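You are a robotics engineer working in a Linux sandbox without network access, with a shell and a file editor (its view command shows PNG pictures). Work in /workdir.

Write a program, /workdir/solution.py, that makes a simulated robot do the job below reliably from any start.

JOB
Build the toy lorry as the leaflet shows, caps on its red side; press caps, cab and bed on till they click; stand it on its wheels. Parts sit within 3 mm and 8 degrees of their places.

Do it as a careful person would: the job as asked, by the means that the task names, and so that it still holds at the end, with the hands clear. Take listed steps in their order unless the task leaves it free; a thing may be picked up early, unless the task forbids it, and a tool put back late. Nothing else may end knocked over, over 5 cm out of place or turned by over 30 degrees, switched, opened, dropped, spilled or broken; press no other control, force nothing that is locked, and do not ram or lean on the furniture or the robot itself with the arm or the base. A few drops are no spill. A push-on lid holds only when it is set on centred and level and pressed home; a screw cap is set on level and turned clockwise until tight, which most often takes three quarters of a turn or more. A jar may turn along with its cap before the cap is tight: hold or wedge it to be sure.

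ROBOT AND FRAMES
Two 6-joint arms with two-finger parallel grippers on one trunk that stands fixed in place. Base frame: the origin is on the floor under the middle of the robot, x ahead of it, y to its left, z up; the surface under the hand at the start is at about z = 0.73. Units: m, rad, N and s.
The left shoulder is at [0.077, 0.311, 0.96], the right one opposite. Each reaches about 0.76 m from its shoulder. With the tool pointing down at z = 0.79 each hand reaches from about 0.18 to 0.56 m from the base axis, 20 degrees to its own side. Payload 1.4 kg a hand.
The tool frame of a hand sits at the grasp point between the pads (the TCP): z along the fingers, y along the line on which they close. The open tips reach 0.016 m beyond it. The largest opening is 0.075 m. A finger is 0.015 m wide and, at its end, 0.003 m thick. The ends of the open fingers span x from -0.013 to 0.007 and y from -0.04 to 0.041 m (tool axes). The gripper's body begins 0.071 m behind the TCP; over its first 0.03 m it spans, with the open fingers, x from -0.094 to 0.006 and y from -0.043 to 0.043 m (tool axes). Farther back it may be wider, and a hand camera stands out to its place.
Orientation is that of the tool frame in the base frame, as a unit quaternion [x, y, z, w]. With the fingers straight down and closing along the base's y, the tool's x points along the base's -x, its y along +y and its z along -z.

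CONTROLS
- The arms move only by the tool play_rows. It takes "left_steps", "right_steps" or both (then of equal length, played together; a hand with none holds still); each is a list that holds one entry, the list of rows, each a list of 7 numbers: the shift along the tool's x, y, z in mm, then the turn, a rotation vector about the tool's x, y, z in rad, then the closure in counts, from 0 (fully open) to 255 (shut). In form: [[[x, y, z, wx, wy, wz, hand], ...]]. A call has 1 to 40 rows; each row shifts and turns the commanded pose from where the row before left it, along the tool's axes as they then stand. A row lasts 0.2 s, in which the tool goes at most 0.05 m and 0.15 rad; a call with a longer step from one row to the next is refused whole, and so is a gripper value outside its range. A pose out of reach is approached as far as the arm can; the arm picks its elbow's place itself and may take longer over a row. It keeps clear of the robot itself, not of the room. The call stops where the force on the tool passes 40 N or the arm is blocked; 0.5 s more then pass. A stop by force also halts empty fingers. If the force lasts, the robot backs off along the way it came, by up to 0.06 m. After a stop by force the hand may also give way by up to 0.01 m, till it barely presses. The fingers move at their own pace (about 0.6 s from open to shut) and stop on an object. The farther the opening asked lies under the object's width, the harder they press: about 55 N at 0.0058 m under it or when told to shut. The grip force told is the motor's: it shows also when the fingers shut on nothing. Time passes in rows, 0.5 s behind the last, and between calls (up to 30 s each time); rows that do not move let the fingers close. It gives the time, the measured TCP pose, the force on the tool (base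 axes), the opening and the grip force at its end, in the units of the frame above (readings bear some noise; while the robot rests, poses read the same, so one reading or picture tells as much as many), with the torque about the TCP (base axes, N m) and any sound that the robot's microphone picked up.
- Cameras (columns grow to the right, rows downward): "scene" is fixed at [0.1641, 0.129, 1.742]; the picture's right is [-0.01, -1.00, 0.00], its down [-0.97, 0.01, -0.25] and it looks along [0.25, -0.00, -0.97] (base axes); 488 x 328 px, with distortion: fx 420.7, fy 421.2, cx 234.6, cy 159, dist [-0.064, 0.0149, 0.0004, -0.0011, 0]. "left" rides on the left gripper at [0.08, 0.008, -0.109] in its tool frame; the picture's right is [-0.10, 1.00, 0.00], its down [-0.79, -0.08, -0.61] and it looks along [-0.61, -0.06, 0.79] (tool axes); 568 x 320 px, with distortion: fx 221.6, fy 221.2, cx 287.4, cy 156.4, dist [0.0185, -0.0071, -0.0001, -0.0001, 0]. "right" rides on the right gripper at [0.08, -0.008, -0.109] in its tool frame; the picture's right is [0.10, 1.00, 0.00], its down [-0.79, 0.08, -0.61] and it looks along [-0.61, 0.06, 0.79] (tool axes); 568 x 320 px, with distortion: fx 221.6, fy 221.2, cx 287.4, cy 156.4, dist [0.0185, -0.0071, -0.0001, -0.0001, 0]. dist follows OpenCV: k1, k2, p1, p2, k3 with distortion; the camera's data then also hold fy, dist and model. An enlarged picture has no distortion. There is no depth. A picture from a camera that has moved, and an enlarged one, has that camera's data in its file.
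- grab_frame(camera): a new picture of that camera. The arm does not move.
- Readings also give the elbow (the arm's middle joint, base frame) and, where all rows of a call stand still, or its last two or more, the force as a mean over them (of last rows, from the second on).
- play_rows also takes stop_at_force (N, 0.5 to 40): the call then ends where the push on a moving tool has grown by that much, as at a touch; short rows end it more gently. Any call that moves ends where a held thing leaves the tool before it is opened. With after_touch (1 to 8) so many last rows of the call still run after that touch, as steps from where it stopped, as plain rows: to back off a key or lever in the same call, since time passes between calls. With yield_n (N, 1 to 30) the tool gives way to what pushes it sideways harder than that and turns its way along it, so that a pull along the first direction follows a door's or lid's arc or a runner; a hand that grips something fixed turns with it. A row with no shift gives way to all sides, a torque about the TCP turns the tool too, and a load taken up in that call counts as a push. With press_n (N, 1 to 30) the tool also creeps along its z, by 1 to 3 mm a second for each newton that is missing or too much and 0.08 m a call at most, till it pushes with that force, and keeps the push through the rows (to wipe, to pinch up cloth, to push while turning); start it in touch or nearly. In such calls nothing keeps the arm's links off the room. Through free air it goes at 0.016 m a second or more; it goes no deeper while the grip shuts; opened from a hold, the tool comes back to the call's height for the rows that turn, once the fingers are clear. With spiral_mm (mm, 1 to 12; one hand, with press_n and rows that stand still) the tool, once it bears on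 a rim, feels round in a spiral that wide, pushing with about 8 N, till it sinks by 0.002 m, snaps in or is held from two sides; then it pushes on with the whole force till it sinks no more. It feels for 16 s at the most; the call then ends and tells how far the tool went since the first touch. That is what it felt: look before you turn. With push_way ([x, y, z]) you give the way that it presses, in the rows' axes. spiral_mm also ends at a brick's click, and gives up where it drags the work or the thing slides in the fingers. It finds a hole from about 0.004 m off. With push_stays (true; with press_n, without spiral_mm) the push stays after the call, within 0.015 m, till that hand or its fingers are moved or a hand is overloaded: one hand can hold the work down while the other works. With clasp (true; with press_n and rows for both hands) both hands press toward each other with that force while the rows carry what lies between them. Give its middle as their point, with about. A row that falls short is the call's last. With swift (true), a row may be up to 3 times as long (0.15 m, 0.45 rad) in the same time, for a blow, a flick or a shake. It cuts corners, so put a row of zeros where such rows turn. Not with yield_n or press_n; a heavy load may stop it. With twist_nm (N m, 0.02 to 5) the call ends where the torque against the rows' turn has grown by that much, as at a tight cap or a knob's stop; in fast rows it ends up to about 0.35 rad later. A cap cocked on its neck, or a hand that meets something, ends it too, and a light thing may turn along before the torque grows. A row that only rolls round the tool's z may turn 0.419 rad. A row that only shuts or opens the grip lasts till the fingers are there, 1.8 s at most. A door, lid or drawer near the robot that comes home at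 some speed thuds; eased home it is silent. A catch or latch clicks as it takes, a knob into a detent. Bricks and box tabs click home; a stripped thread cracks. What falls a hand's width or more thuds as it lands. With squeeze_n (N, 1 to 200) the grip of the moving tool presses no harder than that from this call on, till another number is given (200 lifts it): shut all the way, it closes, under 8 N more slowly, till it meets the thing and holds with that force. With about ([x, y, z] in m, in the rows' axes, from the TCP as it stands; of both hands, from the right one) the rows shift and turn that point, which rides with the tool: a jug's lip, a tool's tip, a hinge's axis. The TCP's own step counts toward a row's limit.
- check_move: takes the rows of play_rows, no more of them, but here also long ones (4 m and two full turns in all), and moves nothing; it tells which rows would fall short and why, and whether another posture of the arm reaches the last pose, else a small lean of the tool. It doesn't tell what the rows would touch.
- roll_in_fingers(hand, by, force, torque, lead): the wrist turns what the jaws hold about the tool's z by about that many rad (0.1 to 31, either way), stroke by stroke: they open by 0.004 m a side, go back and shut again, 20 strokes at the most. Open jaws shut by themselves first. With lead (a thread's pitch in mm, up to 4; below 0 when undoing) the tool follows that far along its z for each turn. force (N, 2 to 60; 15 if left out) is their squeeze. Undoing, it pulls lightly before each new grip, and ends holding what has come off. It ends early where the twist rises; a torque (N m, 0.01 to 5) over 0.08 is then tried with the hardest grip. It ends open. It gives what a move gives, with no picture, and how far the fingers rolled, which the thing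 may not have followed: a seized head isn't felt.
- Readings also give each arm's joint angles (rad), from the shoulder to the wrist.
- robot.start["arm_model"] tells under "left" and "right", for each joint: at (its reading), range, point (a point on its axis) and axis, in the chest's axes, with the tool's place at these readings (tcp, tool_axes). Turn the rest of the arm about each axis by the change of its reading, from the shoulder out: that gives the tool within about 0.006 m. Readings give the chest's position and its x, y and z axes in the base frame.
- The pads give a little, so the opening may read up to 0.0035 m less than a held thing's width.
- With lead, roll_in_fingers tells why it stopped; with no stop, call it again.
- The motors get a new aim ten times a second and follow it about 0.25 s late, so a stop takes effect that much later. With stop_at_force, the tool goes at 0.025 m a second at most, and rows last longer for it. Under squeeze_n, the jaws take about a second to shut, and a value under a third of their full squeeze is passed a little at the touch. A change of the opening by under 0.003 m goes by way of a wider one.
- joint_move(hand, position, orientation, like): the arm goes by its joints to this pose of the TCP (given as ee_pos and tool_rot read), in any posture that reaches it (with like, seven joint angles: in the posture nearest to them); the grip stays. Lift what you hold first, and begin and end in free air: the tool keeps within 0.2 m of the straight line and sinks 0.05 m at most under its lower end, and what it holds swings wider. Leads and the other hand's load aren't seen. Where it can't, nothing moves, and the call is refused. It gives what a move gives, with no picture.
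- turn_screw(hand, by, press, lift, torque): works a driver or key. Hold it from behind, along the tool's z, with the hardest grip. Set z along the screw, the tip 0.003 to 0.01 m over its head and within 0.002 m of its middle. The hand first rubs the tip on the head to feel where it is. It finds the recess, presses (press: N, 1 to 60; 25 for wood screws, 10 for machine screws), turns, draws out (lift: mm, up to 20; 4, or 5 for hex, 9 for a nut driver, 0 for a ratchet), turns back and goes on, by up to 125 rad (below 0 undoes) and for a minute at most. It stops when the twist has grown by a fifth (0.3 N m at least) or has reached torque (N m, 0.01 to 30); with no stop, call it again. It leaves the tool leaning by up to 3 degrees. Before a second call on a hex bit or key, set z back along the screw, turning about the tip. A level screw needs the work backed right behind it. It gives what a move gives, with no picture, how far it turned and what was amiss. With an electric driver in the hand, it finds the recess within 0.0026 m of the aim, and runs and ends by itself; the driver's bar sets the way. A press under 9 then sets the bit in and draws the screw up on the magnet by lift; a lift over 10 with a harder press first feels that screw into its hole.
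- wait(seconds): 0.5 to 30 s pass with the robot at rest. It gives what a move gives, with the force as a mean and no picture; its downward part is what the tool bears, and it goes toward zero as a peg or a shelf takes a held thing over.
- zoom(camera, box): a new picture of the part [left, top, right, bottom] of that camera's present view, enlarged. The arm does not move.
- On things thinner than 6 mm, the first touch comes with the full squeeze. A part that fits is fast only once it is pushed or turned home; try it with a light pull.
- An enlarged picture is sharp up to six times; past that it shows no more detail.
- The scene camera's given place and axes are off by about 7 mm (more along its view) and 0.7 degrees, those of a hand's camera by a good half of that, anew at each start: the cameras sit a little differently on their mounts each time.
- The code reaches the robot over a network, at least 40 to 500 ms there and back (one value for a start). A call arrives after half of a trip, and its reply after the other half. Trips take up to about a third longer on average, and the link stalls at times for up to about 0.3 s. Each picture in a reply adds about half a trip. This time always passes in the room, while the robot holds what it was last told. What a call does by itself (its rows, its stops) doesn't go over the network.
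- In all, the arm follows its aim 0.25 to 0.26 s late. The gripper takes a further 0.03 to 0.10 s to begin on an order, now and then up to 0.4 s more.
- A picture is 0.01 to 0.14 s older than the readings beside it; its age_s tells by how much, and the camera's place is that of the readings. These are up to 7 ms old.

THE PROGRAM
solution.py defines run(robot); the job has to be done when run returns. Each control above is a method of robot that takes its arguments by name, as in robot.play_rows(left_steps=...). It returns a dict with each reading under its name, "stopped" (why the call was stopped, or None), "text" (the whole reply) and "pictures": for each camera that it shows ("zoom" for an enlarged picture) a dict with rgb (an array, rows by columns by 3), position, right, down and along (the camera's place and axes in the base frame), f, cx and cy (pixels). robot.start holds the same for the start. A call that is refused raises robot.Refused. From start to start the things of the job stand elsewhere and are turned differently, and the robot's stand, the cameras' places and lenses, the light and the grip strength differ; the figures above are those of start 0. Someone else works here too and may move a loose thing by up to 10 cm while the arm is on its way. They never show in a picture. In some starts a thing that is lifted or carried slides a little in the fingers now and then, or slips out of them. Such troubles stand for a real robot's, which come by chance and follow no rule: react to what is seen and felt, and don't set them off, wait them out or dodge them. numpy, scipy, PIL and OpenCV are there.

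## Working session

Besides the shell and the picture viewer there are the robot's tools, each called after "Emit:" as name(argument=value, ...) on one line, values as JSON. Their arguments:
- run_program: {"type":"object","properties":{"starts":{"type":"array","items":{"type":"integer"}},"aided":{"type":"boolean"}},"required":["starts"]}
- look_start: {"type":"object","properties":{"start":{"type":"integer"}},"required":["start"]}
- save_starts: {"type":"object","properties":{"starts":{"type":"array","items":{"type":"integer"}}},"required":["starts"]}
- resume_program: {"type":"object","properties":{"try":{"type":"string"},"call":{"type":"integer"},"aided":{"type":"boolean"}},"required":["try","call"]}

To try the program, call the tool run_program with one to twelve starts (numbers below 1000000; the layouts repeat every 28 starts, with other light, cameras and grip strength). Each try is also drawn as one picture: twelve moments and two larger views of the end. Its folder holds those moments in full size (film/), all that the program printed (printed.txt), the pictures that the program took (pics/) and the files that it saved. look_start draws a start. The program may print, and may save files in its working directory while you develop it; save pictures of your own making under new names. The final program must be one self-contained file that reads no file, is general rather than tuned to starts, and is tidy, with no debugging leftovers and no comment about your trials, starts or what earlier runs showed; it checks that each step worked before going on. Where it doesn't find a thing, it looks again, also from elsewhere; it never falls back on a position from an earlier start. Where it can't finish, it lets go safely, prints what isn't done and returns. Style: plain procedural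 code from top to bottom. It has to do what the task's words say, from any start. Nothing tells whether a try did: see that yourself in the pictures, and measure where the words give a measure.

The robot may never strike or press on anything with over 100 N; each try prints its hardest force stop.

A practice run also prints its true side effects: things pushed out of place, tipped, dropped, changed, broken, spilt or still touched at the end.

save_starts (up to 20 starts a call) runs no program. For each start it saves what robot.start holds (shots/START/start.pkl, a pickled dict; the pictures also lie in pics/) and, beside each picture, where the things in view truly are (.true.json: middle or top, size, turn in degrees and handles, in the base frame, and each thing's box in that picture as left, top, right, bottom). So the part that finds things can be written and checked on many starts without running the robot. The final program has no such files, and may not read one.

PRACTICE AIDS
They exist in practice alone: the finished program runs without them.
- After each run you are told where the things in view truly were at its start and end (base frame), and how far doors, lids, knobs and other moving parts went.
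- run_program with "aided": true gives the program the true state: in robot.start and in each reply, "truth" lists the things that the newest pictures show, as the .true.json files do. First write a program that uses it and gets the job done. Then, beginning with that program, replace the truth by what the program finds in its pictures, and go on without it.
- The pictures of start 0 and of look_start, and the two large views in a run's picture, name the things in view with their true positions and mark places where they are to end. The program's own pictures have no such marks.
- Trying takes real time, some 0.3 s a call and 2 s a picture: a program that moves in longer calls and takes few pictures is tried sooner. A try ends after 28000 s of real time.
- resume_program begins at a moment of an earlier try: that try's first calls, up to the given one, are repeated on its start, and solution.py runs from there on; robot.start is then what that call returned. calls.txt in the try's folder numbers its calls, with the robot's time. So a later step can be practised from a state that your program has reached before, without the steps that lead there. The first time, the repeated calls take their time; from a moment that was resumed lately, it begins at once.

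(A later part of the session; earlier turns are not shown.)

```bash
cd /workdir && cat src/10_geometry.py src/50_motion.py
```

```text
"""Builds the toy lorry on the two axles that stand in the jig, then stands it on its wheels.

The hand cameras find the parts by colour and measure them by fitting their outlines. A Kalman
filter joins these measurements and learns on the way how far each arm truly is from its readings.
"""
import functools
import itertools

import cv2
import numpy as np
from scipy.spatial import ConvexHull
from scipy.spatial.transform import Rotation

MM = 0.001
DEG = np.pi / 180
UP = np.array([0.0, 0.0, 1.0])
HANDS = ("left", "right")


class Record:
    """Named values."""

    def __init__(self, **values):
        self.__dict__.update(values)


class Setback(Exception):
    """An attempt at a step has failed."""


# ---------------------------------------------------------------- poses


def turn_x(a):
    c, s = np.cos(a), np.sin(a)
    return np.array([[1, 0, 0], [0, c, -s], [0, s, c]])


def turn_y(a):
    c, s = np.cos(a), np.sin(a)
    return np.array([[c, 0, s], [0, 1, 0], [-s, 0, c]])


def turn_z(a):
    c, s = np.cos(a), np.sin(a)
    return np.array([[c, -s, 0], [s, c, 0], [0, 0, 1]])


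def rotation(vector):
    return cv2.Rodrigues(np.array(vector, float))[0]


def rotation_vector(R):
    return Rotation.from_matrix(R).as_rotvec()


def pose(position=(0, 0, 0), R=np.eye(3)):
    T = np.eye(4)
    T[:3, :3], T[:3, 3] = R, position
    return T


def inverse(T):
    return pose(-T[:3, :3].T @ T[:3, 3], T[:3, :3].T)


def apply(T, points):
    return np.asarray(points) @ T[:3, :3].T + T[:3, 3]


def shifted(T, shift):
    return pose(T[:3, 3] + shift, T[:3, :3])


def nudged(T, step):
    """T after a shift and a turn about its own origin, both along the axes T is given in."""
    return pose(T[:3, 3] + step[:3], rotation(step[3:]) @ T[:3, :3])


def difference(A, B):
    """The step that nudges B to A."""
    return np.r_[A[:3, 3] - B[:3, 3], rotation_vector(A[:3, :3] @ B[:3, :3].T)]


def yaw_of(T):
    return np.arctan2(T[1, 0], T[0, 0])


def leaning(position, heading, lean):
    """A tool pose with the fingers down, leaning so that they point toward the heading."""
    return pose(position, turn_z(heading) @ turn_y(np.pi - lean))


def norm(v):
    return np.linalg.norm(v, axis=-1)


# ---------------------------------------------------------------- the arms

BASE = {"left": np.array([0.06, 0.3, 0.96]), "right": np.array([0.06, -0.3, 0.96])}
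OUTWARD = {"left": 1.0, "right": -1.0}
SHOULDER, UPPER_ARM, WRIST = 0.02, 0.264, 0.074
FOREARM, FOREARM_BEND = np.hypot(0.06, 0.245), np.arctan2(0.06, 0.245)
WRIST_TO_TCP = np.array([0.044, 0.0, 0.1663])
JOINT_LOW = np.array([-2.58, -1.535, 0.40, -1.535, -1.535, -2.059])
JOINT_HIGH = np.array([2.58, 2.059, 3.054, 1.535, 1.535, 2.059])
STRAIGHTEST = JOINT_LOW[2] + 0.035


def arm_chain(hand, q):
    """Shoulder, elbow, forearm's end, wrist frame and tool pose for six joint angles."""
    swing, tilt = turn_z(q[0]), q[1] + q[2] + q[3]
    out = swing[:, 0]
    shoulder = BASE[hand] + SHOULDER * out
    elbow = shoulder + UPPER_ARM * (np.sin(q[1]) * out + np.cos(q[1]) * UP)
    slope = q[1] + q[2] - FOREARM_BEND
    end = elbow + FOREARM * (np.sin(slope) * out + np.cos(slope) * UP)
    wrist = pose(end + WRIST * (np.sin(tilt) * out + np.cos(tilt) * UP), swing @ turn_y(tilt))
    R = wrist[:3, :3] @ turn_x(q[4]) @ turn_z(q[5])
    return shoulder, elbow, end, wrist, pose(wrist[:3, 3] + R @ WRIST_TO_TCP, R)


def tool_pose(hand, q):
    return arm_chain(hand, q)[4]


def joint_angles(hand, T, straightest=FOREARM_BEND):
    """Joint angles for a tool pose, elbow up. A pose out of reach is approached with the elbow at its straightest."""
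    wrist = T[:3, 3] - T[:3, :3] @ WRIST_TO_TCP - BASE[hand]
    swing = np.arctan2(wrist[1], wrist[0])
    R = turn_z(-swing) @ T[:3, :3]
    tilt = np.arctan2(R[0, 2], R[2, 2]) % (2 * np.pi)
    out = np.hypot(wrist[0], wrist[1]) - SHOULDER - WRIST * np.sin(tilt)
    up = wrist[2] - WRIST * np.cos(tilt)
    cosine = (out**2 + up**2 - UPPER_ARM**2 - FOREARM**2) / (2 * UPPER_ARM * FOREARM)
    bend = max(np.arccos(min(max(cosine, -1), 1)), straightest - FOREARM_BEND)
    lift = np.arctan2(out, up) - np.arctan2(FOREARM * np.sin(bend), UPPER_ARM + FOREARM * np.cos(bend))
    elbow = bend + FOREARM_BEND
    return np.array([swing, lift, elbow, tilt - lift - elbow,
                     -np.arctan2(R[1, 2], np.hypot(R[1, 0], R[1, 1])), np.arctan2(R[1, 0], R[1, 1])])


def gravity_load(hand, q):
    """Rough torques of the arm's own weight on its joints, under which the joints flex."""
    shoulder, elbow, end, wrist, tool = arm_chain(hand, q)
    middle = wrist[:3, 3]
    masses = np.array([1.3, 1.0, 0.45, 1.0])
    centres = np.array([(shoulder + elbow) / 2, (elbow + end) / 2, (end + middle) / 2, middle + 0.05 * tool[:3, 2]])
    load = np.zeros(6)
    for joint, (origin, axis) in enumerate(zip((shoulder, elbow, end, middle), wrist[:3, [1, 1, 1, 0]].T)):
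        lever = masses[joint:] @ (centres[joint:] - origin)
        load[joint + 1] = 9.81 * (lever[0] * axis[1] - lever[1] * axis[0])
    return load


# ---------------------------------------------------------------- moving an arm
# The joints are soft: each trails its aim by its friction and its load, so aims are set relative to the readings.

STIFFNESS = np.array([80, 80, 80, 10, 10, 10])
IDLE_LAG, LAG_PER_LOAD = np.array([3.3, 3.6, 5, 4, 4.5, 4.6]) * 1e-3, np.array([0, 1.2, 1, 5.5, 4, 0]) * 1e-3
GIVE_PER_ROW = 0.025
SLOWING_DOWN = np.r_[0:16:4, 16:1000:10] * MM


def reading_pose(reply, hand):
    return pose(reply[hand + "_ee_pos"], Rotation.from_quat(reply[hand + "_tool_rot"]).as_matrix())


def listen(w, reply):
    w.heard += "".join(line for line in reply["text"].splitlines() if line.startswith("heard"))


def lose(w, thing, reason):
    """Forgets a thing that has to be looked for again, and gives up the attempt."""
    w.last_seen[thing.kind] = spot_under(thing)
    if thing in w.things:
        drop_thing(w, thing)
    raise Setback(f"the {thing.kind} {reason}")


def take_readings(w, reply):
    for hand, arm in w.arms.items():
        note_joints(w, arm, joint_angles(hand, reading_pose(reply, hand)))
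        arm.opening, arm.force = reply[hand + "_width"], np.array(reply[hand + "_contact_force"])
        arm.joints = list(reply[hand + "_joint angles"])
    listen(w, reply)


def play(w, arm, aims):
    """Plays one row for each of these joint aims. A stop, or the loss of what the hand holds, is a setback."""
    aims = np.clip(aims, JOINT_LOW, JOINT_HIGH)
    for first in range(0, len(aims), 40):
        poses = [tool_pose(arm.hand, q) for q in [arm.aim, *aims[first:first + 40]]]
        steps = [inverse(a) @ b for a, b in zip(poses, poses[1:])]
        rows = [[*(step[:3, 3] / MM).tolist(), *rotation_vector(step[:3, :3]).tolist(), arm.closure] for step in steps]
        reply = w.robot.play_rows(**{arm.hand + "_steps": [rows]})
        take_readings(w, reply)
        arm.aim = aims[first:first + 40][-1]
        arm.adrift |= "out of reach" in reply["text"]
        if reply["stopped"]:
            arm.aim, arm.way, arm.load, arm.adrift = arm.q, np.zeros(6), 0, True
        for thing in children(w, arm):
            if arm.opening < 0.8 * arm.width - 2 * MM or "left the tool" in (reply["stopped"] or ""):
                lose(w, thing, "has slipped out of the fingers")
        if reply["stopped"]:
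            raise Setback(reply["stopped"])


def reset_aim(w, arm):
    """After a stop the aim is known only roughly. In free air, this sets it anew."""
    T, q = tool_pose(arm.hand, arm.q), arm.q
    take_readings(w, w.robot.joint_move(hand=arm.hand, position=T[:3, 3].tolist(), like=arm.joints,
                                        orientation=Rotation.from_matrix(T[:3, :3]).as_quat().tolist()))
    arm.aim, arm.way, arm.load, arm.adrift = q, np.zeros(6), 0, False


def between(hand, a, b, stride):
    """Joint angles from after a up to b, so spaced that the tool goes at most stride from one to the next."""
    poses = [tool_pose(hand, q) for q in np.linspace(a, b, 7)]
    fastest = np.max([[norm(d[:3]), norm(d[3:])] for d in map(difference, poses[1:], poses)], 0)
    return list(np.linspace(a, b, 2 + int(6 * max(fastest / (stride, 0.13))))[1:])


def friction_lag(arm, q):
    return IDLE_LAG + LAG_PER_LOAD * abs(gravity_load(arm.hand, q))


def sag(arm, q, load):
    """How far the joints give under this weight at the pinch point."""
    heights = [apply(tool_pose(arm.hand, q + step), PINCH)[2] for step in np.eye(7, 6) * 1e-5]
    return load * (heights[6] - heights[:6]) / 1e-5 / STIFFNESS


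def weight_held(w, arm):
    return sum(WEIGHT[member.kind] for thing in children(w, arm) for member in family(w, thing))


def paced(arm, aims):
    """The aims after the first, with more rows where the joints' give changes fast, for it follows slowly and late."""
    gives = [give(arm, aim + arm.x[OFFSET]) for aim in aims]
    rows, behind = [], 0
    for a, b, change in zip(aims, aims[1:], abs(np.diff(gives, axis=0)).max(1)):
        count = 1 + int(change / GIVE_PER_ROW)
        rows += list(np.linspace(a, b, 1 + count)[1:])
        behind = 0.7**count * behind + change
    return rows + [aims[-1]] * min(int(behind / GIVE_PER_ROW), 8)


def follow(w, arm, places):
    """Leads the joint readings through these places."""
    aims, last = [arm.aim], arm.q
    lead = (arm.aim - arm.q + sag(arm, arm.q, arm.load)) / friction_lag(arm, arm.q)
    arm.load = weight_held(w, arm)
    for place in places:
        moves = abs(place - last) > 1e-3
        way = np.where(moves, np.sign(place - last), arm.way)
        kept = np.exp(-abs(place - last) / 0.3)
        lead = np.where(way == arm.way, kept * lead + (1 - kept) * way, 1.1 * way + 0.25 * lead)
        aim = place + lead * friction_lag(arm, place) - sag(arm, place, arm.load)
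        aims += between(arm.hand, aims[-1], aim, 40 * MM)
        arm.way, last = way, np.where(moves, place, last)
    play(w, arm, paced(arm, aims))


def glide(w, arm, *goals):
    """Moves the tool along straight lines through these true poses, slowly as it comes to each."""
    poses = []
    for start, goal in zip((where(arm),) + goals, goals):
        step = difference(goal, start)
        length = max(norm(step[:3]), 0.1 * norm(step[3:]), MM)
        poses += [nudged(start, step * (1 - left / length)) for left in SLOWING_DOWN[SLOWING_DOWN < length][::-1]]
    follow(w, arm, [reading_for(arm, joints_toward(arm, T)) for T in poses])


def push_down(w, arm, force):
    """Sets the joint aims so far beyond where the joints are that the hand pushes down with this force."""
    arm.way, arm.load = np.zeros(6), weight_held(w, arm)
    aim = arm.q + sag(arm, arm.q, force - arm.load)
    play(w, arm, between(arm.hand, arm.aim, aim, 10 * MM) + [aim])


def set_opening(w, arm, opening):
    closure = int(np.clip(round(255 * (1 - opening / FULL_OPENING)), 0, 255))
    if closure != arm.closure:
        arm.closure = closure
        play(w, arm, [arm.aim] * 2)
```

```bash
cd /workdir && cat src/20_shapes.py src/30_filter.py
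```

```text
# ---------------------------------------------------------------- shapes
# Everything is made of convex shapes. A shape's tone says how it stands out from what is behind it.


def shape(points, tone=None, rounding=0.0, facing=None, hollow=False):
    """A convex shape given in mm; one with a facing is a flat mark seen from that side only."""
    points = np.array(points, float) * MM
    planes = None
    if facing is None:
        planes = np.unique(ConvexHull(points).equations.round(7), axis=0) - [0, 0, 0, rounding * MM]
    return Record(points=points, tone=tone, rounding=rounding * MM, facing=facing, planes=planes,
                  middle=(points.max(0) + points.min(0)) / 2, half=np.ptp(points, axis=0) / 2 + rounding * MM,
                  is_round=len(points) > 8, is_solid=facing is None and not hollow)


def block(xs, ys, zs, tone=None, rounding=0.0, **sort):
    spans = [(low + rounding, high - rounding) for low, high in (xs, ys, zs)]
    return shape(list(itertools.product(*spans)), tone, rounding, **sort)


def ring(radius, z, x=0.0, corners=40):
    angles = np.arange(corners) * 2 * np.pi / corners
    radius = radius * (1 + np.pi**2 / (3 * corners**2))
    return np.c_[x + radius * np.cos(angles), radius * np.sin(angles), np.full(corners, z)]


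def drum(radius, low, high, tone=None, x=0.0, corners=40):
    return shape(np.r_[ring(radius, low, x, corners), ring(radius, high, x, corners)], tone)


def turned(profile, tone, rounding=0.0):
    """A shape as from a lathe, given by pairs of radius and height."""
    return shape(np.vstack([ring(radius, z, corners=24) for radius, z in profile]), tone, rounding)


def disc(radius, z, tone, x=0.0):
    return shape(ring(radius, z, x), tone, facing=UP)


TABLE_Z = 0.73
JIG_TOP, AXLE_LENGTH, AXLE_X = 18 * MM, 112 * MM, 55 * MM
CHASSIS_WIDTH, CHASSIS_DECK, AXLE_HEIGHT = 44 * MM, 18 * MM, 9 * MM
PEGS = (-63, -3, 35, 63)
PEG_LENGTH = 7 * MM
ON_DECK_X = {"cab": 53 * MM, "bed": -33 * MM}
LEAFLET_SLOPE = 62 * DEG

SHAPES = {
    "table": [],
    "fingertips": [],
    "wheel": [drum(26, 0, 14, "dark"), disc(12.7, 14, "yellow")],
    "spacer": [turned([(5.15, 0.08), (5.5, 0.43), (5.5, 13.57), (5.15, 13.92)], "dark", 0.2)],
    "cap": [turned([(6, 0), (6, 12), (5.77, 13.15), (5.12, 14.12), (4.15, 14.77), (3, 15)], "red", 0.11)],
    "chassis": [block((-85, 85), (-22, 22), (0, 18), "wood"),
                block((-42, 42), (-22, -22), (3, 15), "red", facing=(0, -1, 0))]
               + [drum(3, 18, 25, x=x, corners=8) for x in PEGS],
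    "cab": [block((-30, 30), (-23, 23), (0, 9), "blue"), block((-30, 8), (-23, 23), (9, 50), "blue", 2),
            block((8, 30), (-23, 23), (9, 27), "blue", 2)],
    "bed": [block((-50, 50), (-27, 27), (0, 28), "yellow", hollow=True)]
           + [block((-50, 50), ys, (0, 28)) for ys in ((-27, -23), (23, 27))]
           + [block(xs, (-27, 27), (0, 28)) for xs in ((-50, -46), (46, 50))],
    "jig": [block((-85, 85), (-25, 25), (0, 18), "wood"), block((-106, 106), (-11, 11), (0, 6))],
    "stack": [block((-85, 85), (-26, 26), (18, 118))],
    "stand": [block((-90, 165), (-450, 450), (810, 865)), drum(25, 865, 1700, x=-55, corners=8)]
             + [shape(np.r_[ring(58, 865, 60, 8), ring(58, 1010, 60, 8)] + (0, y, 0)) for y in (-300, 300)],
    "axle": [turned([(2, 0), (2, 109), (0.8, 112)], "steel"), disc(6, 0, "light")],
    "leaflet": [block((-210, 210), (0, 300), (-150, 0)), block((-210, 210), (0, 300), (0, 0), "light", facing=UP)],
}
ROUND = ("wheel", "spacer", "cap", "axle")
HEIGHT = {"wheel": 14 * MM, "spacer": 14 * MM, "cap": 15 * MM, "chassis": 18 * MM, "cab": 50 * MM, "bed": 28 * MM,
          "jig": JIG_TOP}
WIDTH = {"wheel": 52 * MM, "spacer": 11 * MM, "cap": 12 * MM, "chassis": 44 * MM, "cab": 46 * MM, "bed": 54 * MM,
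         "jig": 50 * MM}
LENGTH = {**WIDTH, "chassis": 170 * MM, "cab": 60 * MM, "bed": 100 * MM, "jig": 170 * MM}
WEIGHT = {"wheel": 0.35, "spacer": 0, "cap": 0, "chassis": 0.85, "cab": 0.7, "bed": 0.5}
PARTS = {"wheel": 4, "cab": 1, "bed": 1, "chassis": 1, "cap": 2, "spacer": 4}

# A finger in slices along the tool's z: (z, x of its back, thickness), in mm. Its front is at x = 7.
FINGER = [(16, -4.9, 2.8), (7, -9, 4), (-8, -24, 7), (-16, -32, 9), (-34, -54, 16), (-49, -89, 22), (-56, -110, 24),
          (-71, -110, 24)]
FULL_OPENING = 75 * MM
PINCH = np.array([1.5, 0, 10]) * MM


def finger_slab(slices, side, opening, tone=None):
    half = opening / MM / 2
    return shape([(x, side * y, z) for z, back, thick in slices for x in (7, back) for y in (half, half + thick)], tone)


def gripper_shapes(opening):
    """The fingers and the body behind them, as far as they hide things from the hand's camera."""
    return [block((-94, 8), (-45, 45), (-95, -62))] + [
        finger_slab(slices, side, opening) for side in (-1, 1) for slices in (FINGER[:3], FINGER[2:5], FINGER[4:])]


# ---------------------------------------------------------------- what is known: a Kalman filter
# Each arm has 27 unknowns: joint offsets, joint flex, a passing joint error, the camera's seat and a shift of its base.
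# Each thing has 6: its pose on its parent, which is another thing or a hand.

PER_ARM = 27
OFFSET, FLEX, PASSING, SEAT, SHIFT = (slice(first, first + 6) for first in range(0, PER_ARM, 6))
USUAL_FLEX = np.array([0, 1.3, 0, 9.5, 2, 0]) * 1e-3
PASSING_SPREAD = np.array([3.0, 3.0, 3.0, 3.5, 3.5, 3.5]) * 1e-3
PASSING_TRAVEL = np.array([0.01, 0.3, 0.3, 0.3, 0.05, 0.05])
ARM_SPREAD = np.r_[np.array([0.9, 1.2, 1.4, 3, 2, 2.6]) * DEG, np.array([0, 1.2, 2.5, 6, 6, 0]) * 1e-3,
                   PASSING_SPREAD, np.array([3, 3, 7]) * MM, [0.35 * DEG] * 3, [40 * MM] * 3]


def spread(shift, turn):
    """Six standard deviations from shifts in mm and turns in degrees."""
    return np.r_[np.broadcast_to(shift, 3) * MM, np.broadcast_to(turn, 3) * DEG]


def lying_spread(kind, T):
    """How little is known of a thing that rests somewhere near T on the table."""
    return spread((50, 50, 0.1), (0.1, 0.1, 0 if kind in ROUND and abs(T[2, 2]) > 0.9 else 15))


def cross_matrix(v):
    return np.array([[0, -v[2], v[1]], [v[2], 0, -v[0]], [-v[1], v[0], 0]])


def to_twist(origin, axes):
    """Maps a step about origin, along axes, to a twist of the base frame."""
    return np.block([[axes, cross_matrix(origin) @ axes], [np.zeros((3, 3)), axes]])


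def start_filter(w):
    """The errors of an arm may be large, but they leave the tool at its reading in front of the shoulder."""
    w.P = np.diag(np.r_[ARM_SPREAD, ARM_SPREAD]**2)
    for hand, arm in w.arms.items():
        arm.x[FLEX] = USUAL_FLEX
        point, weight = np.array([0.46, 0.305 * OUTWARD[hand], 0.92]), np.eye(3) / (2 * MM)**2
        q = joint_angles(hand, leaning(point, 0, 0))
        J = np.linalg.solve(to_twist(point, np.eye(3)), tool_twists(w, arm, q))[:3]
        learn(w, J, weight, weight @ (point - tool_at(arm, q + joint_error(arm, q))[:3, 3]))


def rows_of(w, thing):
    first = 2 * PER_ARM + 6 * w.things.index(thing)
    return np.arange(first, first + 6)


def add_thing(w, kind, parent, T, deviations):
    thing = Record(kind=kind, parent=parent, T=T, shapes=SHAPES[kind], seen=0, missed=0, direction=0)
    w.things.append(thing)
    w.P = np.pad(w.P, (0, 6))
    w.P[-6:, -6:] = np.diag(deviations**2)
    return thing


def drop_thing(w, thing):
    for child in children(w, thing):
        drop_thing(w, child)
    rows = rows_of(w, thing)
    w.P = np.delete(np.delete(w.P, rows, 0), rows, 1)
    w.things.remove(thing)


def children(w, parent):
    return [thing for thing in w.things if thing.parent is parent]


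def family(w, thing):
    return [thing] + [member for child in children(w, thing) for member in family(w, child)]


def base_of(w, thing):
    """What carries the thing and is itself on the table or in a hand, or else the thing itself."""
    return thing if thing is w.table or thing.parent.kind in ("table", "arm") else base_of(w, thing.parent)


def loose(w, kind):
    return [thing for thing in children(w, w.table) if thing.kind == kind]


def joint_error(arm, q):
    return arm.x[OFFSET] + arm.x[FLEX] * gravity_load(arm.hand, q) + arm.x[PASSING]


def true_joints(arm):
    return arm.q + joint_error(arm, arm.q)


def tool_at(arm, true):
    """Where the tool truly is at these true joint angles."""
    return shifted(tool_pose(arm.hand, true), arm.x[SHIFT])


def give(arm, true):
    """How far the joints have to bend to make up for the shift of the base."""
    return joint_angles(arm.hand, tool_at(arm, true)) - true


def where(item):
    """The best estimate of a thing's or a tool's true pose."""
    if item is None:
        return np.eye(4)
    if item.kind == "arm":
        return tool_at(item, true_joints(item))
    return where(item.parent) @ item.T


def spot_under(thing):
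    return np.r_[where(thing)[:2, 3], TABLE_Z]


def corners_of(thing, T):
    return apply(T, np.vstack([s.points for s in thing.shapes]))


def reading_for(arm, true):
    """The joint readings at which the joints truly have these angles."""
    return true - joint_error(arm, true - arm.x[OFFSET])


def joints_at(arm, T, straightest=FOREARM_BEND):
    return joint_angles(arm.hand, shifted(T, -arm.x[SHIFT]), straightest)


def joints_toward(arm, T):
    """The true joint angles that bring the tool to T, or as near to it as the elbow allows."""
    T = tool_pose(arm.hand, joint_angles(arm.hand, T, STRAIGHTEST))
    return joints_at(arm, T, STRAIGHTEST + max(arm.x[OFFSET][2], 0))


def camera_pose(arm):
    return where(arm) @ arm.mount @ nudged(np.eye(4), arm.x[SEAT])


def tool_twists(w, arm, q):
    true = q + joint_error(arm, q)
    T = tool_at(arm, true)
    steps = [difference(tool_at(arm, true + 1e-5 * e), T) / 1e-5 for e in np.eye(6)]
    joints = to_twist(T[:3, 3], np.eye(3)) @ np.transpose(steps)
    J = np.zeros((6, len(w.P)))
    J[:, arm.rows[:18]] = np.hstack([joints, joints * gravity_load(arm.hand, q), joints])
    J[:3, arm.rows[SHIFT]] = np.eye(3)
    return J


def twists(w, item):
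    """How a thing's or a tool's pose depends on the unknowns."""
    if item is None:
        return np.zeros((6, len(w.P)))
    if item.kind == "arm":
        return tool_twists(w, item, item.q)
    J = twists(w, item.parent)
    J[:, rows_of(w, item)] = to_twist(where(item)[:3, 3], where(item.parent)[:3, :3])
    return J


def camera_twists(w, arm):
    J, C = twists(w, arm), camera_pose(arm)
    J[:, arm.rows[SEAT]] = to_twist(C[:3, 3], C[:3, :3])
    return J


def note_joints(w, arm, q):
    """Takes new joint readings; the passing error fades with the way gone."""
    way = abs(q - arm.q) + 0.01 * norm(q - arm.q)
    kept = np.exp(-np.maximum(way / PASSING_TRAVEL, norm(q - arm.q) / 0.6))
    rows = arm.rows[PASSING]
    arm.q = q
    arm.x[PASSING] *= kept
    w.P[rows] *= kept[:, None]
    w.P[:, rows] *= kept
    w.P[rows, rows] += (1 - kept**2) * PASSING_SPREAD**2


def loosen(w, thing, deviations, axes=np.eye(3)):
    """The thing may have moved on its parent by about so much, along the parent's axes or the given ones."""
    rows, steps = rows_of(w, thing), np.kron(np.eye(2), axes) * deviations
    w.P[np.ix_(rows, rows)] += steps @ steps.T


def play_of(w, thing):
    """How far the thing may be from its estimated place on its parent."""
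    return 4 * np.sqrt(np.diag(w.P)[rows_of(w, thing)[:3]].max())


def seat(w, thing, parent, T, deviations):
    """The thing is known to sit on parent at T."""
    rows = rows_of(w, thing)
    w.P[rows], w.P[:, rows] = 0, 0
    thing.parent, thing.T = parent, T
    loosen(w, thing, deviations)


def hand_over(w, thing, parent):
    """The thing stays where it is and from now on moves with parent."""
    T, frame, rows = where(thing), where(parent), rows_of(w, thing)
    A = np.eye(len(w.P))
    A[rows] = np.linalg.solve(to_twist(T[:3, 3], frame[:3, :3]), twists(w, thing) - twists(w, parent))
    w.P = A @ w.P @ A.T
    thing.parent, thing.T = parent, inverse(frame) @ T


def learn(w, J, weight, pull):
    """Takes in a measurement of J times the unknowns, given as an information matrix and vector."""
    PJ = w.P @ J.T
    gain = PJ @ np.linalg.inv(np.eye(len(J)) + weight @ J @ PJ)
    step = gain @ pull
    w.P -= gain @ weight @ PJ.T
    w.P = (w.P + w.P.T) / 2
    for arm in w.arms.values():
        arm.x += step[arm.rows]
    for thing, own in zip(w.things, step[2 * PER_ARM:].reshape(-1, 6)):
        thing.T = nudged(thing.T, own)
```

```bash
cd /workdir && cat src/55_room.py src/70_planning.py
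```

```text
# ---------------------------------------------------------------- keeping clear of things
# The arm and its load are spheres (x, y, z, radius); all else is boxes with rounded upright edges.

PARKED = np.array([0.6, 0.0, 1.6, 1.3, 0.0, 0.0])
LINK_RADII = np.array([48, 37, 37, 37, 42, 49, 50]) * MM
ROOM_TO_TRAVEL, ROOM_TO_WORK, ROOM_TO_TOUCH = 22 * MM, 12 * MM, 2.5 * MM


@functools.lru_cache(None)
def hand_spheres(opening_mm):
    depths, backs, thicknesses = np.array(FINGER[::-1]).T
    spheres = []
    for z in (14.6, 10, 5, 0, -6, -12, -19, -27, -36, -46, -58):
        back, r = np.interp(z, depths, backs), np.interp(z, depths, thicknesses) / 2
        spheres += [(x, side * (opening_mm / 2 + r), z, r) for side in (-1, 1)
                    for x in np.linspace(7 - r, back + r, 3 if z > 0 else 6)]
    spheres += [(x, y, -84, 15) for x in np.linspace(-82, -6, 6) for y in np.linspace(-32, 32, 5)]
    spheres += [(-44, 0, z, 38) for z in (-115, -140)] + [(89, y, -121, 15) for y in (-8, 8)]
    spheres += [(x, 0, -140 + 0.2 * x, 16) for x in (0, 20, 40, 60)]
    return np.array(spheres) * MM


def load_spheres(w, thing, T):
    """Points on a thing, and on all that sits on it, were it at the pose T."""
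    spheres = []
    for member in family(w, thing):
        for s in member.shapes:
            grid = itertools.product(*[np.linspace(-h, h, 2 + int(h / (10 * MM))) for h in s.half])
            points = s.points[::1 + len(s.points) // 24] if s.is_round else s.middle + np.array(list(grid))
            spheres += list(apply(T @ inverse(where(thing)) @ where(member), points))
    return np.pad(spheres, ((0, 0), (0, 1)))


def tool_spheres(w, arm):
    loads = [load_spheres(w, thing, thing.T) for thing in children(w, arm)]
    return np.vstack([hand_spheres(round(arm.opening / MM))] + loads)


def arm_spheres(arm, q, on_tool):
    _, elbow, end, wrist, tool = arm_chain(arm.hand, q)
    centres = np.r_[np.linspace(elbow, end, 6), [wrist[:3, 3]], apply(tool, on_tool[:, :3])] + arm.x[SHIFT]
    return np.c_[centres, np.r_[LINK_RADII, on_tool[:, 3]]]


def obstacles(w, arm, room, near=(), without=()):
    """All that the arm can hit and the room to leave around it; the things in `near` need hardly any."""
    skipped = [member for thing in children(w, arm) + list(without) for member in family(w, thing)]
    touched = [member for thing in near if thing is not w.table for member in family(w, thing)]
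    boxes = [(pose((0, 0, TABLE_Z - 1)), (2, 2, 1), 0, ROOM_TO_TOUCH if near else room)]
    for thing in w.things:
        needed = ROOM_TO_TOUCH if thing in touched else room + (15 * MM if thing.kind == "leaflet" else 0)
        boxes += [(where(thing) @ pose(s.middle), s.half, s.half[0] * s.is_round, needed)
                  for s in thing.shapes if s.is_solid and thing not in skipped]
    for other in w.arms.values():
        if other is not arm and not near:
            bulk = np.array([(-44, 0, -80, 85), (0, 0, -10, 45), (80, 0, -121, 35)]) * MM
            boxes += [(pose(s[:3]), s[[3, 3, 3]], s[3], room) for s in arm_spheres(other, true_joints(other), bulk)]
    poses, halves, corners, rooms = (np.array(column, float) for column in zip(*boxes))
    return Record(poses=poses, halves=halves[:, None], corners=corners[:, None], rooms=rooms)


def freedom(scene, spheres):
    """For each obstacle, the gap to the nearest sphere as a share of the room it should have."""
    out = abs((spheres[:, :3] - scene.poses[:, None, :3, 3]) @ scene.poses[:, :3, :3]) - scene.halves
    x, y, z = out[..., 0] + scene.corners, out[..., 1] + scene.corners, out[..., 2]
    side = np.hypot(np.maximum(x, 0), np.maximum(y, 0)) + np.minimum(np.maximum(x, y), 0) - scene.corners
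    gaps = np.hypot(np.maximum(side, 0), np.maximum(z, 0)) + np.minimum(np.maximum(side, z), 0)
    return (gaps - spheres[:, 3]).min(1) / scene.rooms


def ways_out(arm, q):
    """Lists of joint angles that lead from q up into free air."""
    T = tool_at(arm, q)
    inward = -turn_z(q[0])[:, 0]
    steps = [0.05 * UP, 0.1 * UP, 0.06 * UP + 0.05 * inward, -0.06 * T[:3, 2], 0.12 * UP + 0.1 * inward]
    raised = [np.clip(joints_toward(arm, shifted(T, step)), JOINT_LOW + 0.04, JOINT_HIGH - 0.04) for step in steps]
    tucked = np.r_[q[0], PARKED[1:3], np.clip(q[1:4].sum() - PARKED[1:3].sum(), -1.3, 1.3), q[4:]]
    return [[]] + [[r] for r in raised] + [[r, tucked] for r in raised[:4]]


def travel(w, arm, goal):
    """Takes the arm through free air to these true joint angles, by the shortest route that leaves room."""
    scene, on_tool, start = obstacles(w, arm, ROOM_TO_TRAVEL), tool_spheres(w, arm), true_joints(arm)
    ends = [(tool_at(arm, q)[:3, 3], freedom(scene, arm_spheres(arm, q, on_tool))) for q in (start, goal)]

    @functools.lru_cache(None)
    def lack(a, b):
        worst = 0
        for q in between(arm.hand, np.array(a), np.array(b), 20 * MM):
            tool = tool_at(arm, q)[:3, 3]
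            wanted = np.min([free - 0.1 + norm(tool - place) / 0.2 for place, free in ends], 0)
            worst = max(worst, (np.minimum(wanted, 1) - freedom(scene, arm_spheres(arm, q, on_tool))).max())
            if worst > 0.7:
                return np.inf
        return worst

    routes = [[start] + out + back[::-1] + [goal] for out in ways_out(arm, start) for back in ways_out(arm, goal)]
    _, route = cheapest([(norm(np.diff(route, axis=0)).sum(), route) for route in routes],
                        lambda route: 20 * max(lack(tuple(a), tuple(b)) for a, b in zip(route, route[1:])))
    if route is None:
        raise Setback(f"the {arm.hand} arm finds no free way")
    follow(w, arm, [reading_for(arm, q) for q in route[1:]])
    if arm.adrift:
        reset_aim(w, arm)


def cheapest(options, further):
    """The lowest total cost and its item, among (cost, item) pairs whose further cost takes time to work out."""
    best = (np.inf, None)
    for cost, item in sorted(options, key=lambda option: option[0]):
        if cost >= best[0]:
            break
        cost += further(item)
        if cost < best[0]:
            best = (cost, item)
    return best


def park(w, arm):
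    goal = PARKED * [OUTWARD[arm.hand], 1, 1, 1, 1, 1]
    if norm(true_joints(arm) - goal) > 0.2:
        travel(w, arm, goal)


# ---------------------------------------------------------------- choosing a grip and a posture
# A place lists the poses on its parent at which a part may end, each with a cost. From `rise` above
# them the part is clear of the axle or the pegs; it may be let go up to `slide` above them.

FINGER_ENDS = np.array([(7, 0, 16), (-4.9, 0, 16), (-9, 0, 7)]) * MM
BEST_UP = leaning((0, 0, 0), 0, 15 * DEG)[2, :3]
RELEASE_OPENING = 10 * MM
LOOK_HEIGHT, LONGEST_SLIDE = 35 * MM, 42 * MM
CAMERA_ON_TOOL = np.array([80, 0, -109]) * MM
DIPS = [(pose(R=turn_x(angle * DEG)), angle**2 / 5) for angle in (0, -3.5, 3.5, -7, 7)]
MAKESHIFT, FAILED, HIDDEN, DETOUR, EASY, HARD = 8, 6, 25, 8, 25, 45


@functools.lru_cache(None)
def turns(kind):
    """The turns about its own z that leave a part looking the same."""
    step = 15 if kind in ROUND else 180 if kind == "bed" else 360
    return [pose(R=turn_z(angle * DEG)) for angle in range(0, 360, step)]


@functools.lru_cache(None)
def symmetries(kind):
    over = pose((0, 0, HEIGHT[kind]), turn_x(np.pi))
    return turns(kind) + [turn @ over for turn in turns(kind) if kind in ("wheel", "spacer")]


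def pinches(kind):
    """Frames on a part along whose y the fingers can close, each with the width there and a cost."""
    width, across, upright = WIDTH[kind] / MM, turn_z(np.pi / 2), np.eye(3)
    if kind in ROUND:
        listed = [((0, 0, 7), upright, width, 0), ((5.5, 0, 11), upright, width, MAKESHIFT)]
    elif kind == "chassis":
        listed = [((x, 0, 11), upright, width, min((x / 12)**2, MAKESHIFT)) for x in (0, -15, 15, -60, 60)]
    elif kind == "cab":
        listed = [((0, 0, 27), upright, width, 0), ((0, 0, 20), across, 60, 3)]
        listed += [(at, upright, width, MAKESHIFT) for at in ((-24, 0, 42), (24, 0, 22))]
    else:
        listed = [((x, 0, 21), upright, width, abs(x) / 6) for x in (0, -36, 36)]
        listed += [((x, 25, 26), upright, 4, MAKESHIFT) for x in (-30, 0, 30)]
        listed += [((48, y, 26), across, 4, MAKESHIFT) for y in (-6, 6)]
    return [(pose(np.multiply(at, MM), R), width * MM, cost) for at, R, width, cost in listed]


def skews(kind, width):
    """Small turns of the hand that the part follows as the fingers shut, each with a cost."""
    tilt, twist = min(20 * DEG, 8 * MM / width), (5 if kind in ROUND else 12) * DEG
    return [(pose(R=turn_z(b * twist) @ turn_x(a * tilt)), 2 * abs(a) + 2 * abs(b) * (kind not in ROUND))
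            for a in (0, -1, 1) for b in (0, -1, 1)]


def grips(thing, makeshift):
    """Ways to hold a thing as it lies: the tool's pose on it before the fingers shut (entry) and after (T).

    The makeshift ones, near an edge or askew, serve to fetch a part that lies where it is hard to reach."""
    up, found = where(thing)[2, :3].round(), []
    floor = (corners_of(thing, np.eye(4)) @ up).min() + (3.5 if thing.kind == "cap" else 2.5) * MM
    leans = [*range(-180, 180, 5 if makeshift or abs(up[1]) > 0.9 else 10), 45, 52, 53.5, 58]
    for (frame, width, cost), side, lean in itertools.product(pinches(thing.kind), (0, np.pi), leans):
        opening = wide_enough(width, (13 if makeshift else 18) * MM)
        ends = np.vstack([FINGER_ENDS + (0, y, 0) for y in (-opening / 2, opening / 2)])
        square = frame @ leaning((0, 0, 0), side, lean * DEG) @ pose(-PINCH)
        from_side = thing.kind == "chassis" and abs(square[:3, 1] @ up) > 0.9 and abs(np.cos(lean * DEG)) > 0.4
        if (square[:3, 2] @ up < -0.45 or from_side) and (makeshift or cost < MAKESHIFT):
            for skew, extra in DIPS if from_side else skews(thing.kind, width)[:None if makeshift else 1]:
                turn = frame @ skew @ inverse(frame)
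                entry = turn @ square
                if not from_side:
                    entry = shifted(entry, max(floor - (apply(entry, ends) @ up).min(), 0) * up)
                if entry[:3, 2] @ up < 0.01:
                    found.append(Record(entry=entry, T=inverse(turn) @ entry, width=width, opening=opening,
                                        cost=cost + extra + makeshift * MAKESHIFT / 2))
    return found


def is_level(T):
    return T[2, 2] > -0.3


def way_out(T, rise):
    """Two steps from the tool pose T: one that draws the fingers clear, and one to where the hand can look from."""
    if is_level(T):
        return np.array([-17 * MM * T[:3, 2], -30 * MM * T[:3, 2] + 80 * MM * UP])
    return np.outer([rise, rise + LOOK_HEIGHT], UP)


def height_of(thing):
    return np.ptp(corners_of(thing, where(thing))[:, 2])


def joint_room(q):
    return np.minimum(q - JOINT_LOW, JOINT_HIGH - q) - [0, 0, 0, 0, 0.12, 0]


def strain(arm, q):
    """A cost that grows as a joint nears its end; endless beyond."""
    room = joint_room(q - arm.x[OFFSET])
    if room.min() >= 0.03:
        room = np.minimum(room, joint_room(q + give(arm, q)))
    return np.inf if room.min() < 0.03 else np.sum(0.12 / room)


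def crowding(scene, arm, q, on_tool):
    """A cost that grows as the arm comes near things; endless where it would touch them."""
    free = freedom(scene, arm_spheres(arm, q, on_tool))
    return np.inf if free.min() < 0.1 else np.sum(2 * np.maximum(1 - free, 0) / free**2)


def hiding(scene, T, point):
    """A cost that grows as things come between this point and the camera of a hand at T."""
    cone = np.linspace((*point, 2 * MM), (*apply(T, CAMERA_ON_TOOL), 12 * MM), 24)
    return HIDDEN * np.clip(-(freedom(scene, cone[3:]) * scene.rooms).min() / (12 * MM), 0, 1)


def ill_luck(arm, T):
    """A cost for tool poses like those at which an attempt has failed."""
    return FAILED * sum(np.exp(-norm(difference(T, other) / spread(30, 15))**2) for other in arm.failed)


def best_stance(arm, scene, on_tool, options, rise, slide=None, watched=None):
    """The cheapest of these (cost, tool pose, item) to come in to. A part that is put has a slide."""
    def path_cost(stance):
        heights = np.linspace(stance.low, rise, 2 + int((rise - stance.low) / (25 * MM)))
        steps = list(np.outer([*heights, rise + LOOK_HEIGHT], UP))
        if is_level(stance.T):
            steps = steps[:1 if slide is None else None] + list(steps[0] + way_out(stance.T, rise))
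        worst = 0
        for q in (joints_toward(arm, shifted(stance.T, step)) for step in steps):
            if worst < np.inf:
                worst = max(worst, crowding(scene, arm, q, on_tool) + strain(arm, q) / 2)
        if worst == np.inf or watched is None:
            return worst
        return worst + np.mean([hiding(scene, shifted(stance.T, step), watched) for step in steps[:-1]])

    stances = []
    for cost, T, item in options:
        cost += 8 * norm(T[2, :3] - BEST_UP)**2 + strain(arm, joints_at(arm, shifted(T, rise * UP))) / 4
        if cost == np.inf:
            continue
        cost += ill_luck(arm, T)
        for low in np.arange(0, (slide or 0) + MM, 6 * MM):
            lowest = strain(arm, joints_at(arm, shifted(T, low * UP)))
            stances.append((cost + low / (15 * MM) + lowest / 4, Record(T=T, item=item, low=low)))
    return cheapest(stances, path_cost)


def wide_enough(width, spare):
    return min(width + spare, FULL_OPENING)


def plan_pick(arm, thing, grip, scene):
    """The cost of taking the thing with this grip, and the stance, whose item is the thing's turn that suits best."""
    T, corners = where(thing), corners_of(thing, where(thing))
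    options = [(0, T @ turn @ grip.entry, turn) for turn in symmetries(thing.kind)
               if T[2, :3] @ turn[:3, :3] @ T[2, :3] > 0.97]
    top = None if is_level(T @ grip.entry) else (*corners.mean(0)[:2], corners[:, 2].max())
    return best_stance(arm, scene, hand_spheres(round(grip.opening / MM)), options, height_of(thing), watched=top)


def plan_put(arm, place, grip, scene, slack=0):
    """The cost of bringing a part held with this grip to the place, and the stance, whose item is its pose there."""
    frame = where(place.parent)
    on_tool = hand_spheres(round(wide_enough(grip.width, RELEASE_OPENING) / MM))
    options = [(cost, frame @ T @ grip.T, T) for cost, T in place.poses]
    return best_stance(arm, scene, on_tool, options, place.rise, place.slide + slack)


def scene_at(w, arm, thing, without=()):
    return obstacles(w, arm, ROOM_TO_WORK, [base_of(w, thing)], without)


def ways_to_take(w, thing, makeshift, without=()):
    """Each arm with each grip on the thing that it can come in to, and what that costs."""
    found = []
    for arm in w.arms.values():
        scene = scene_at(w, arm, thing, without)
        for grip in grips(thing, makeshift):
            cost = grip.cost + 0.7 * (arm is not w.busy)
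            found.append((cost + plan_pick(arm, thing, grip, scene)[0], (arm, grip)))
    return [way for way in found if way[0] < np.inf]


def plan_move(w, thing, place, without=(), ways=None):
    """The cheapest way for one arm to take the thing to the place, as if the things in `without` were gone."""
    scenes = {arm: obstacles(w, arm, ROOM_TO_WORK, [base_of(w, place.parent)], [thing, *without])
              for arm in w.arms.values()}
    ways = ways_to_take(w, thing, False, without) if ways is None else ways
    cost, way = cheapest(ways, lambda way: plan_put(way[0], place, way[1], scenes[way[0]])[0])
    arm, grip = way or (None, None)
    return Record(cost=cost, thing=thing, place=place, arm=arm, grip=grip)


# ---------------------------------------------------------------- the places of the parts

MIDDLE = (0.38, 0)
STOPS = (MIDDLE, (0.38, 0.22), (0.38, -0.22))


def place_on_axle(kind, axle, height):
    rise = AXLE_LENGTH - height
    return Record(kind=kind, parent=axle, poses=[(0, pose((0, 0, height)) @ turn) for turn in turns(kind)],
                  rise=rise, slide=0 if kind == "cap" else np.clip(rise - 25 * MM, 0, LONGEST_SLIDE), clicks=kind == "cap")


def place_for_chassis(jig, height):
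    red_side_up = pose((0, -AXLE_HEIGHT, JIG_TOP + height + CHASSIS_WIDTH / 2), turn_x(-np.pi / 2))
    return Record(kind="chassis", parent=jig, poses=[(0, pose(R=turn_z(a)) @ red_side_up) for a in (0, np.pi)],
                  rise=AXLE_LENGTH - height, slide=LONGEST_SLIDE, clicks=False)


def place_on_deck(kind, chassis):
    poses = [(0, pose((ON_DECK_X[kind], 0, CHASSIS_DECK)) @ turn) for turn in turns(kind)]
    return Record(kind=kind, parent=chassis, poses=poses, rise=PEG_LENGTH, slide=0, clicks=True)


def place_on_table(w, thing, spots):
    poses = [(cost, T @ turn) for cost, T in spots if cost < np.inf for turn in turns(thing.kind)]
    return Record(kind=thing.kind, parent=w.table, poses=poses, rise=10 * MM, slide=0, clicks=False)


def free_spots(w, thing, rests, around):
    """For each rest and turn, the best free pose near the point `around` on the part of the table where the kit lay."""
    scene = obstacles(w, w.busy, 70 * MM, [w.table], [thing])
    points, found = load_spheres(w, thing, np.eye(4))[:, :3], []
    grid = [(20 * norm(np.subtract(spot, around)), spot)
            for spot in itertools.product(np.arange(0.2, 0.7, 0.025), np.arange(-0.4, 0.41, 0.025))]
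    for rest in rests:
        for yaw in range(0, 360, 360 if thing.kind in ROUND and abs(rest[2, 2]) > 0.9 else 30):
            T = pose(R=turn_z(yaw * DEG)) @ rest

            def lack_of_room(spot):
                spheres = np.pad(apply(T, points) + (*spot, TABLE_Z), ((0, 0), (0, 1)))
                if (spheres[:, :2] @ w.bench[:, :2].T + w.bench[:, 2]).max() > 10 * MM:
                    return np.inf
                free = freedom(scene, spheres)[1:].min()
                return 12 * max(1 - free, 0)**2 if free > 0.15 else np.inf

            cost, spot = cheapest(grid, lack_of_room)
            if spot is not None:
                found.append((cost, shifted(T, (*spot, 0))))
    return found


# ---------------------------------------------------------------- choosing the next move


def cost_of(move):
    return move.cost


def least_cost(ways):
    return min([cost for cost, _ in ways], default=np.inf)


def plan_stop(w, thing, rests, later, without=()):
    """The cheapest move of the thing to a free spot on the table; later() gives the cost of what is to follow."""
    moves, now = [], (thing.parent, thing.T)
    ways = ways_to_take(w, thing, False, without)
    if least_cost(ways) > EASY / 2 and not children(w, thing):
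        ways += ways_to_take(w, thing, True, without)
    for around in STOPS:
        spots = []
        for cost, T in free_spots(w, thing, rests, around):
            thing.parent, thing.T = w.table, T
            spots.append((cost + later(), T))
            thing.parent, thing.T = now
        moves.append(plan_move(w, thing, place_on_table(w, thing, spots), without, ways))
        if moves[-1].cost < least_cost(ways) + EASY:
            break
    return min(moves, key=cost_of)


def plan_route(w, things, place, without):
    """The first move on the cheapest route of one of these things to the place: straight, or by way of the table."""
    options = [(20 * norm(spot_under(thing) - spot_under(place.parent)), thing) for thing in things]
    straight = functools.lru_cache(None)(lambda thing: plan_move(w, thing, place, without))
    best = straight(cheapest(options, lambda thing: straight(thing).cost)[1] or things[0])
    for _, thing in sorted(options, key=lambda option: option[0]):
        if best.cost > (EASY if best.place is place else HARD):
            stop = plan_stop(w, thing, w.rests[thing.kind][:1],
                             lambda: DETOUR + plan_move(w, thing, place, without).cost, without)
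            best = min(best, stop, key=cost_of)
    return best


def cost_when_built(w, thing):
    """What it would cost to take the thing with the whole stack on the jig."""
    stack = add_thing(w, "stack", w.jig, np.eye(4), spread(0, 0))
    cost = least_cost(ways_to_take(w, thing, False))
    drop_thing(w, stack)
    return cost


def next_move(w, things, plan):
    """The move that plan(without) gives; where other loose parts are in its way, one that clears a part away."""
    move = plan([])
    others = [thing for kind in PARTS for thing in loose(w, kind) if thing not in things and not children(w, thing)]
    if move.cost < HARD or not others:
        return move
    wanted = plan(others)

    def cost_with(other):
        without = [thing for thing in others if thing is not other]
        taking = plan_pick(wanted.arm, wanted.thing, wanted.grip, scene_at(w, wanted.arm, wanted.thing, without))[0]
        return plan_move(w, wanted.thing, wanted.place, without, [(taking, (wanted.arm, wanted.grip))]).cost

    if wanted.cost + 2 * DETOUR < move.cost:
        blocker = max(others, key=cost_with)
        aside = plan_stop(w, blocker, w.rests[blocker.kind][:1], lambda: cost_with(blocker) - wanted.cost)
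        return aside if aside.cost < np.inf else move
    return move
```

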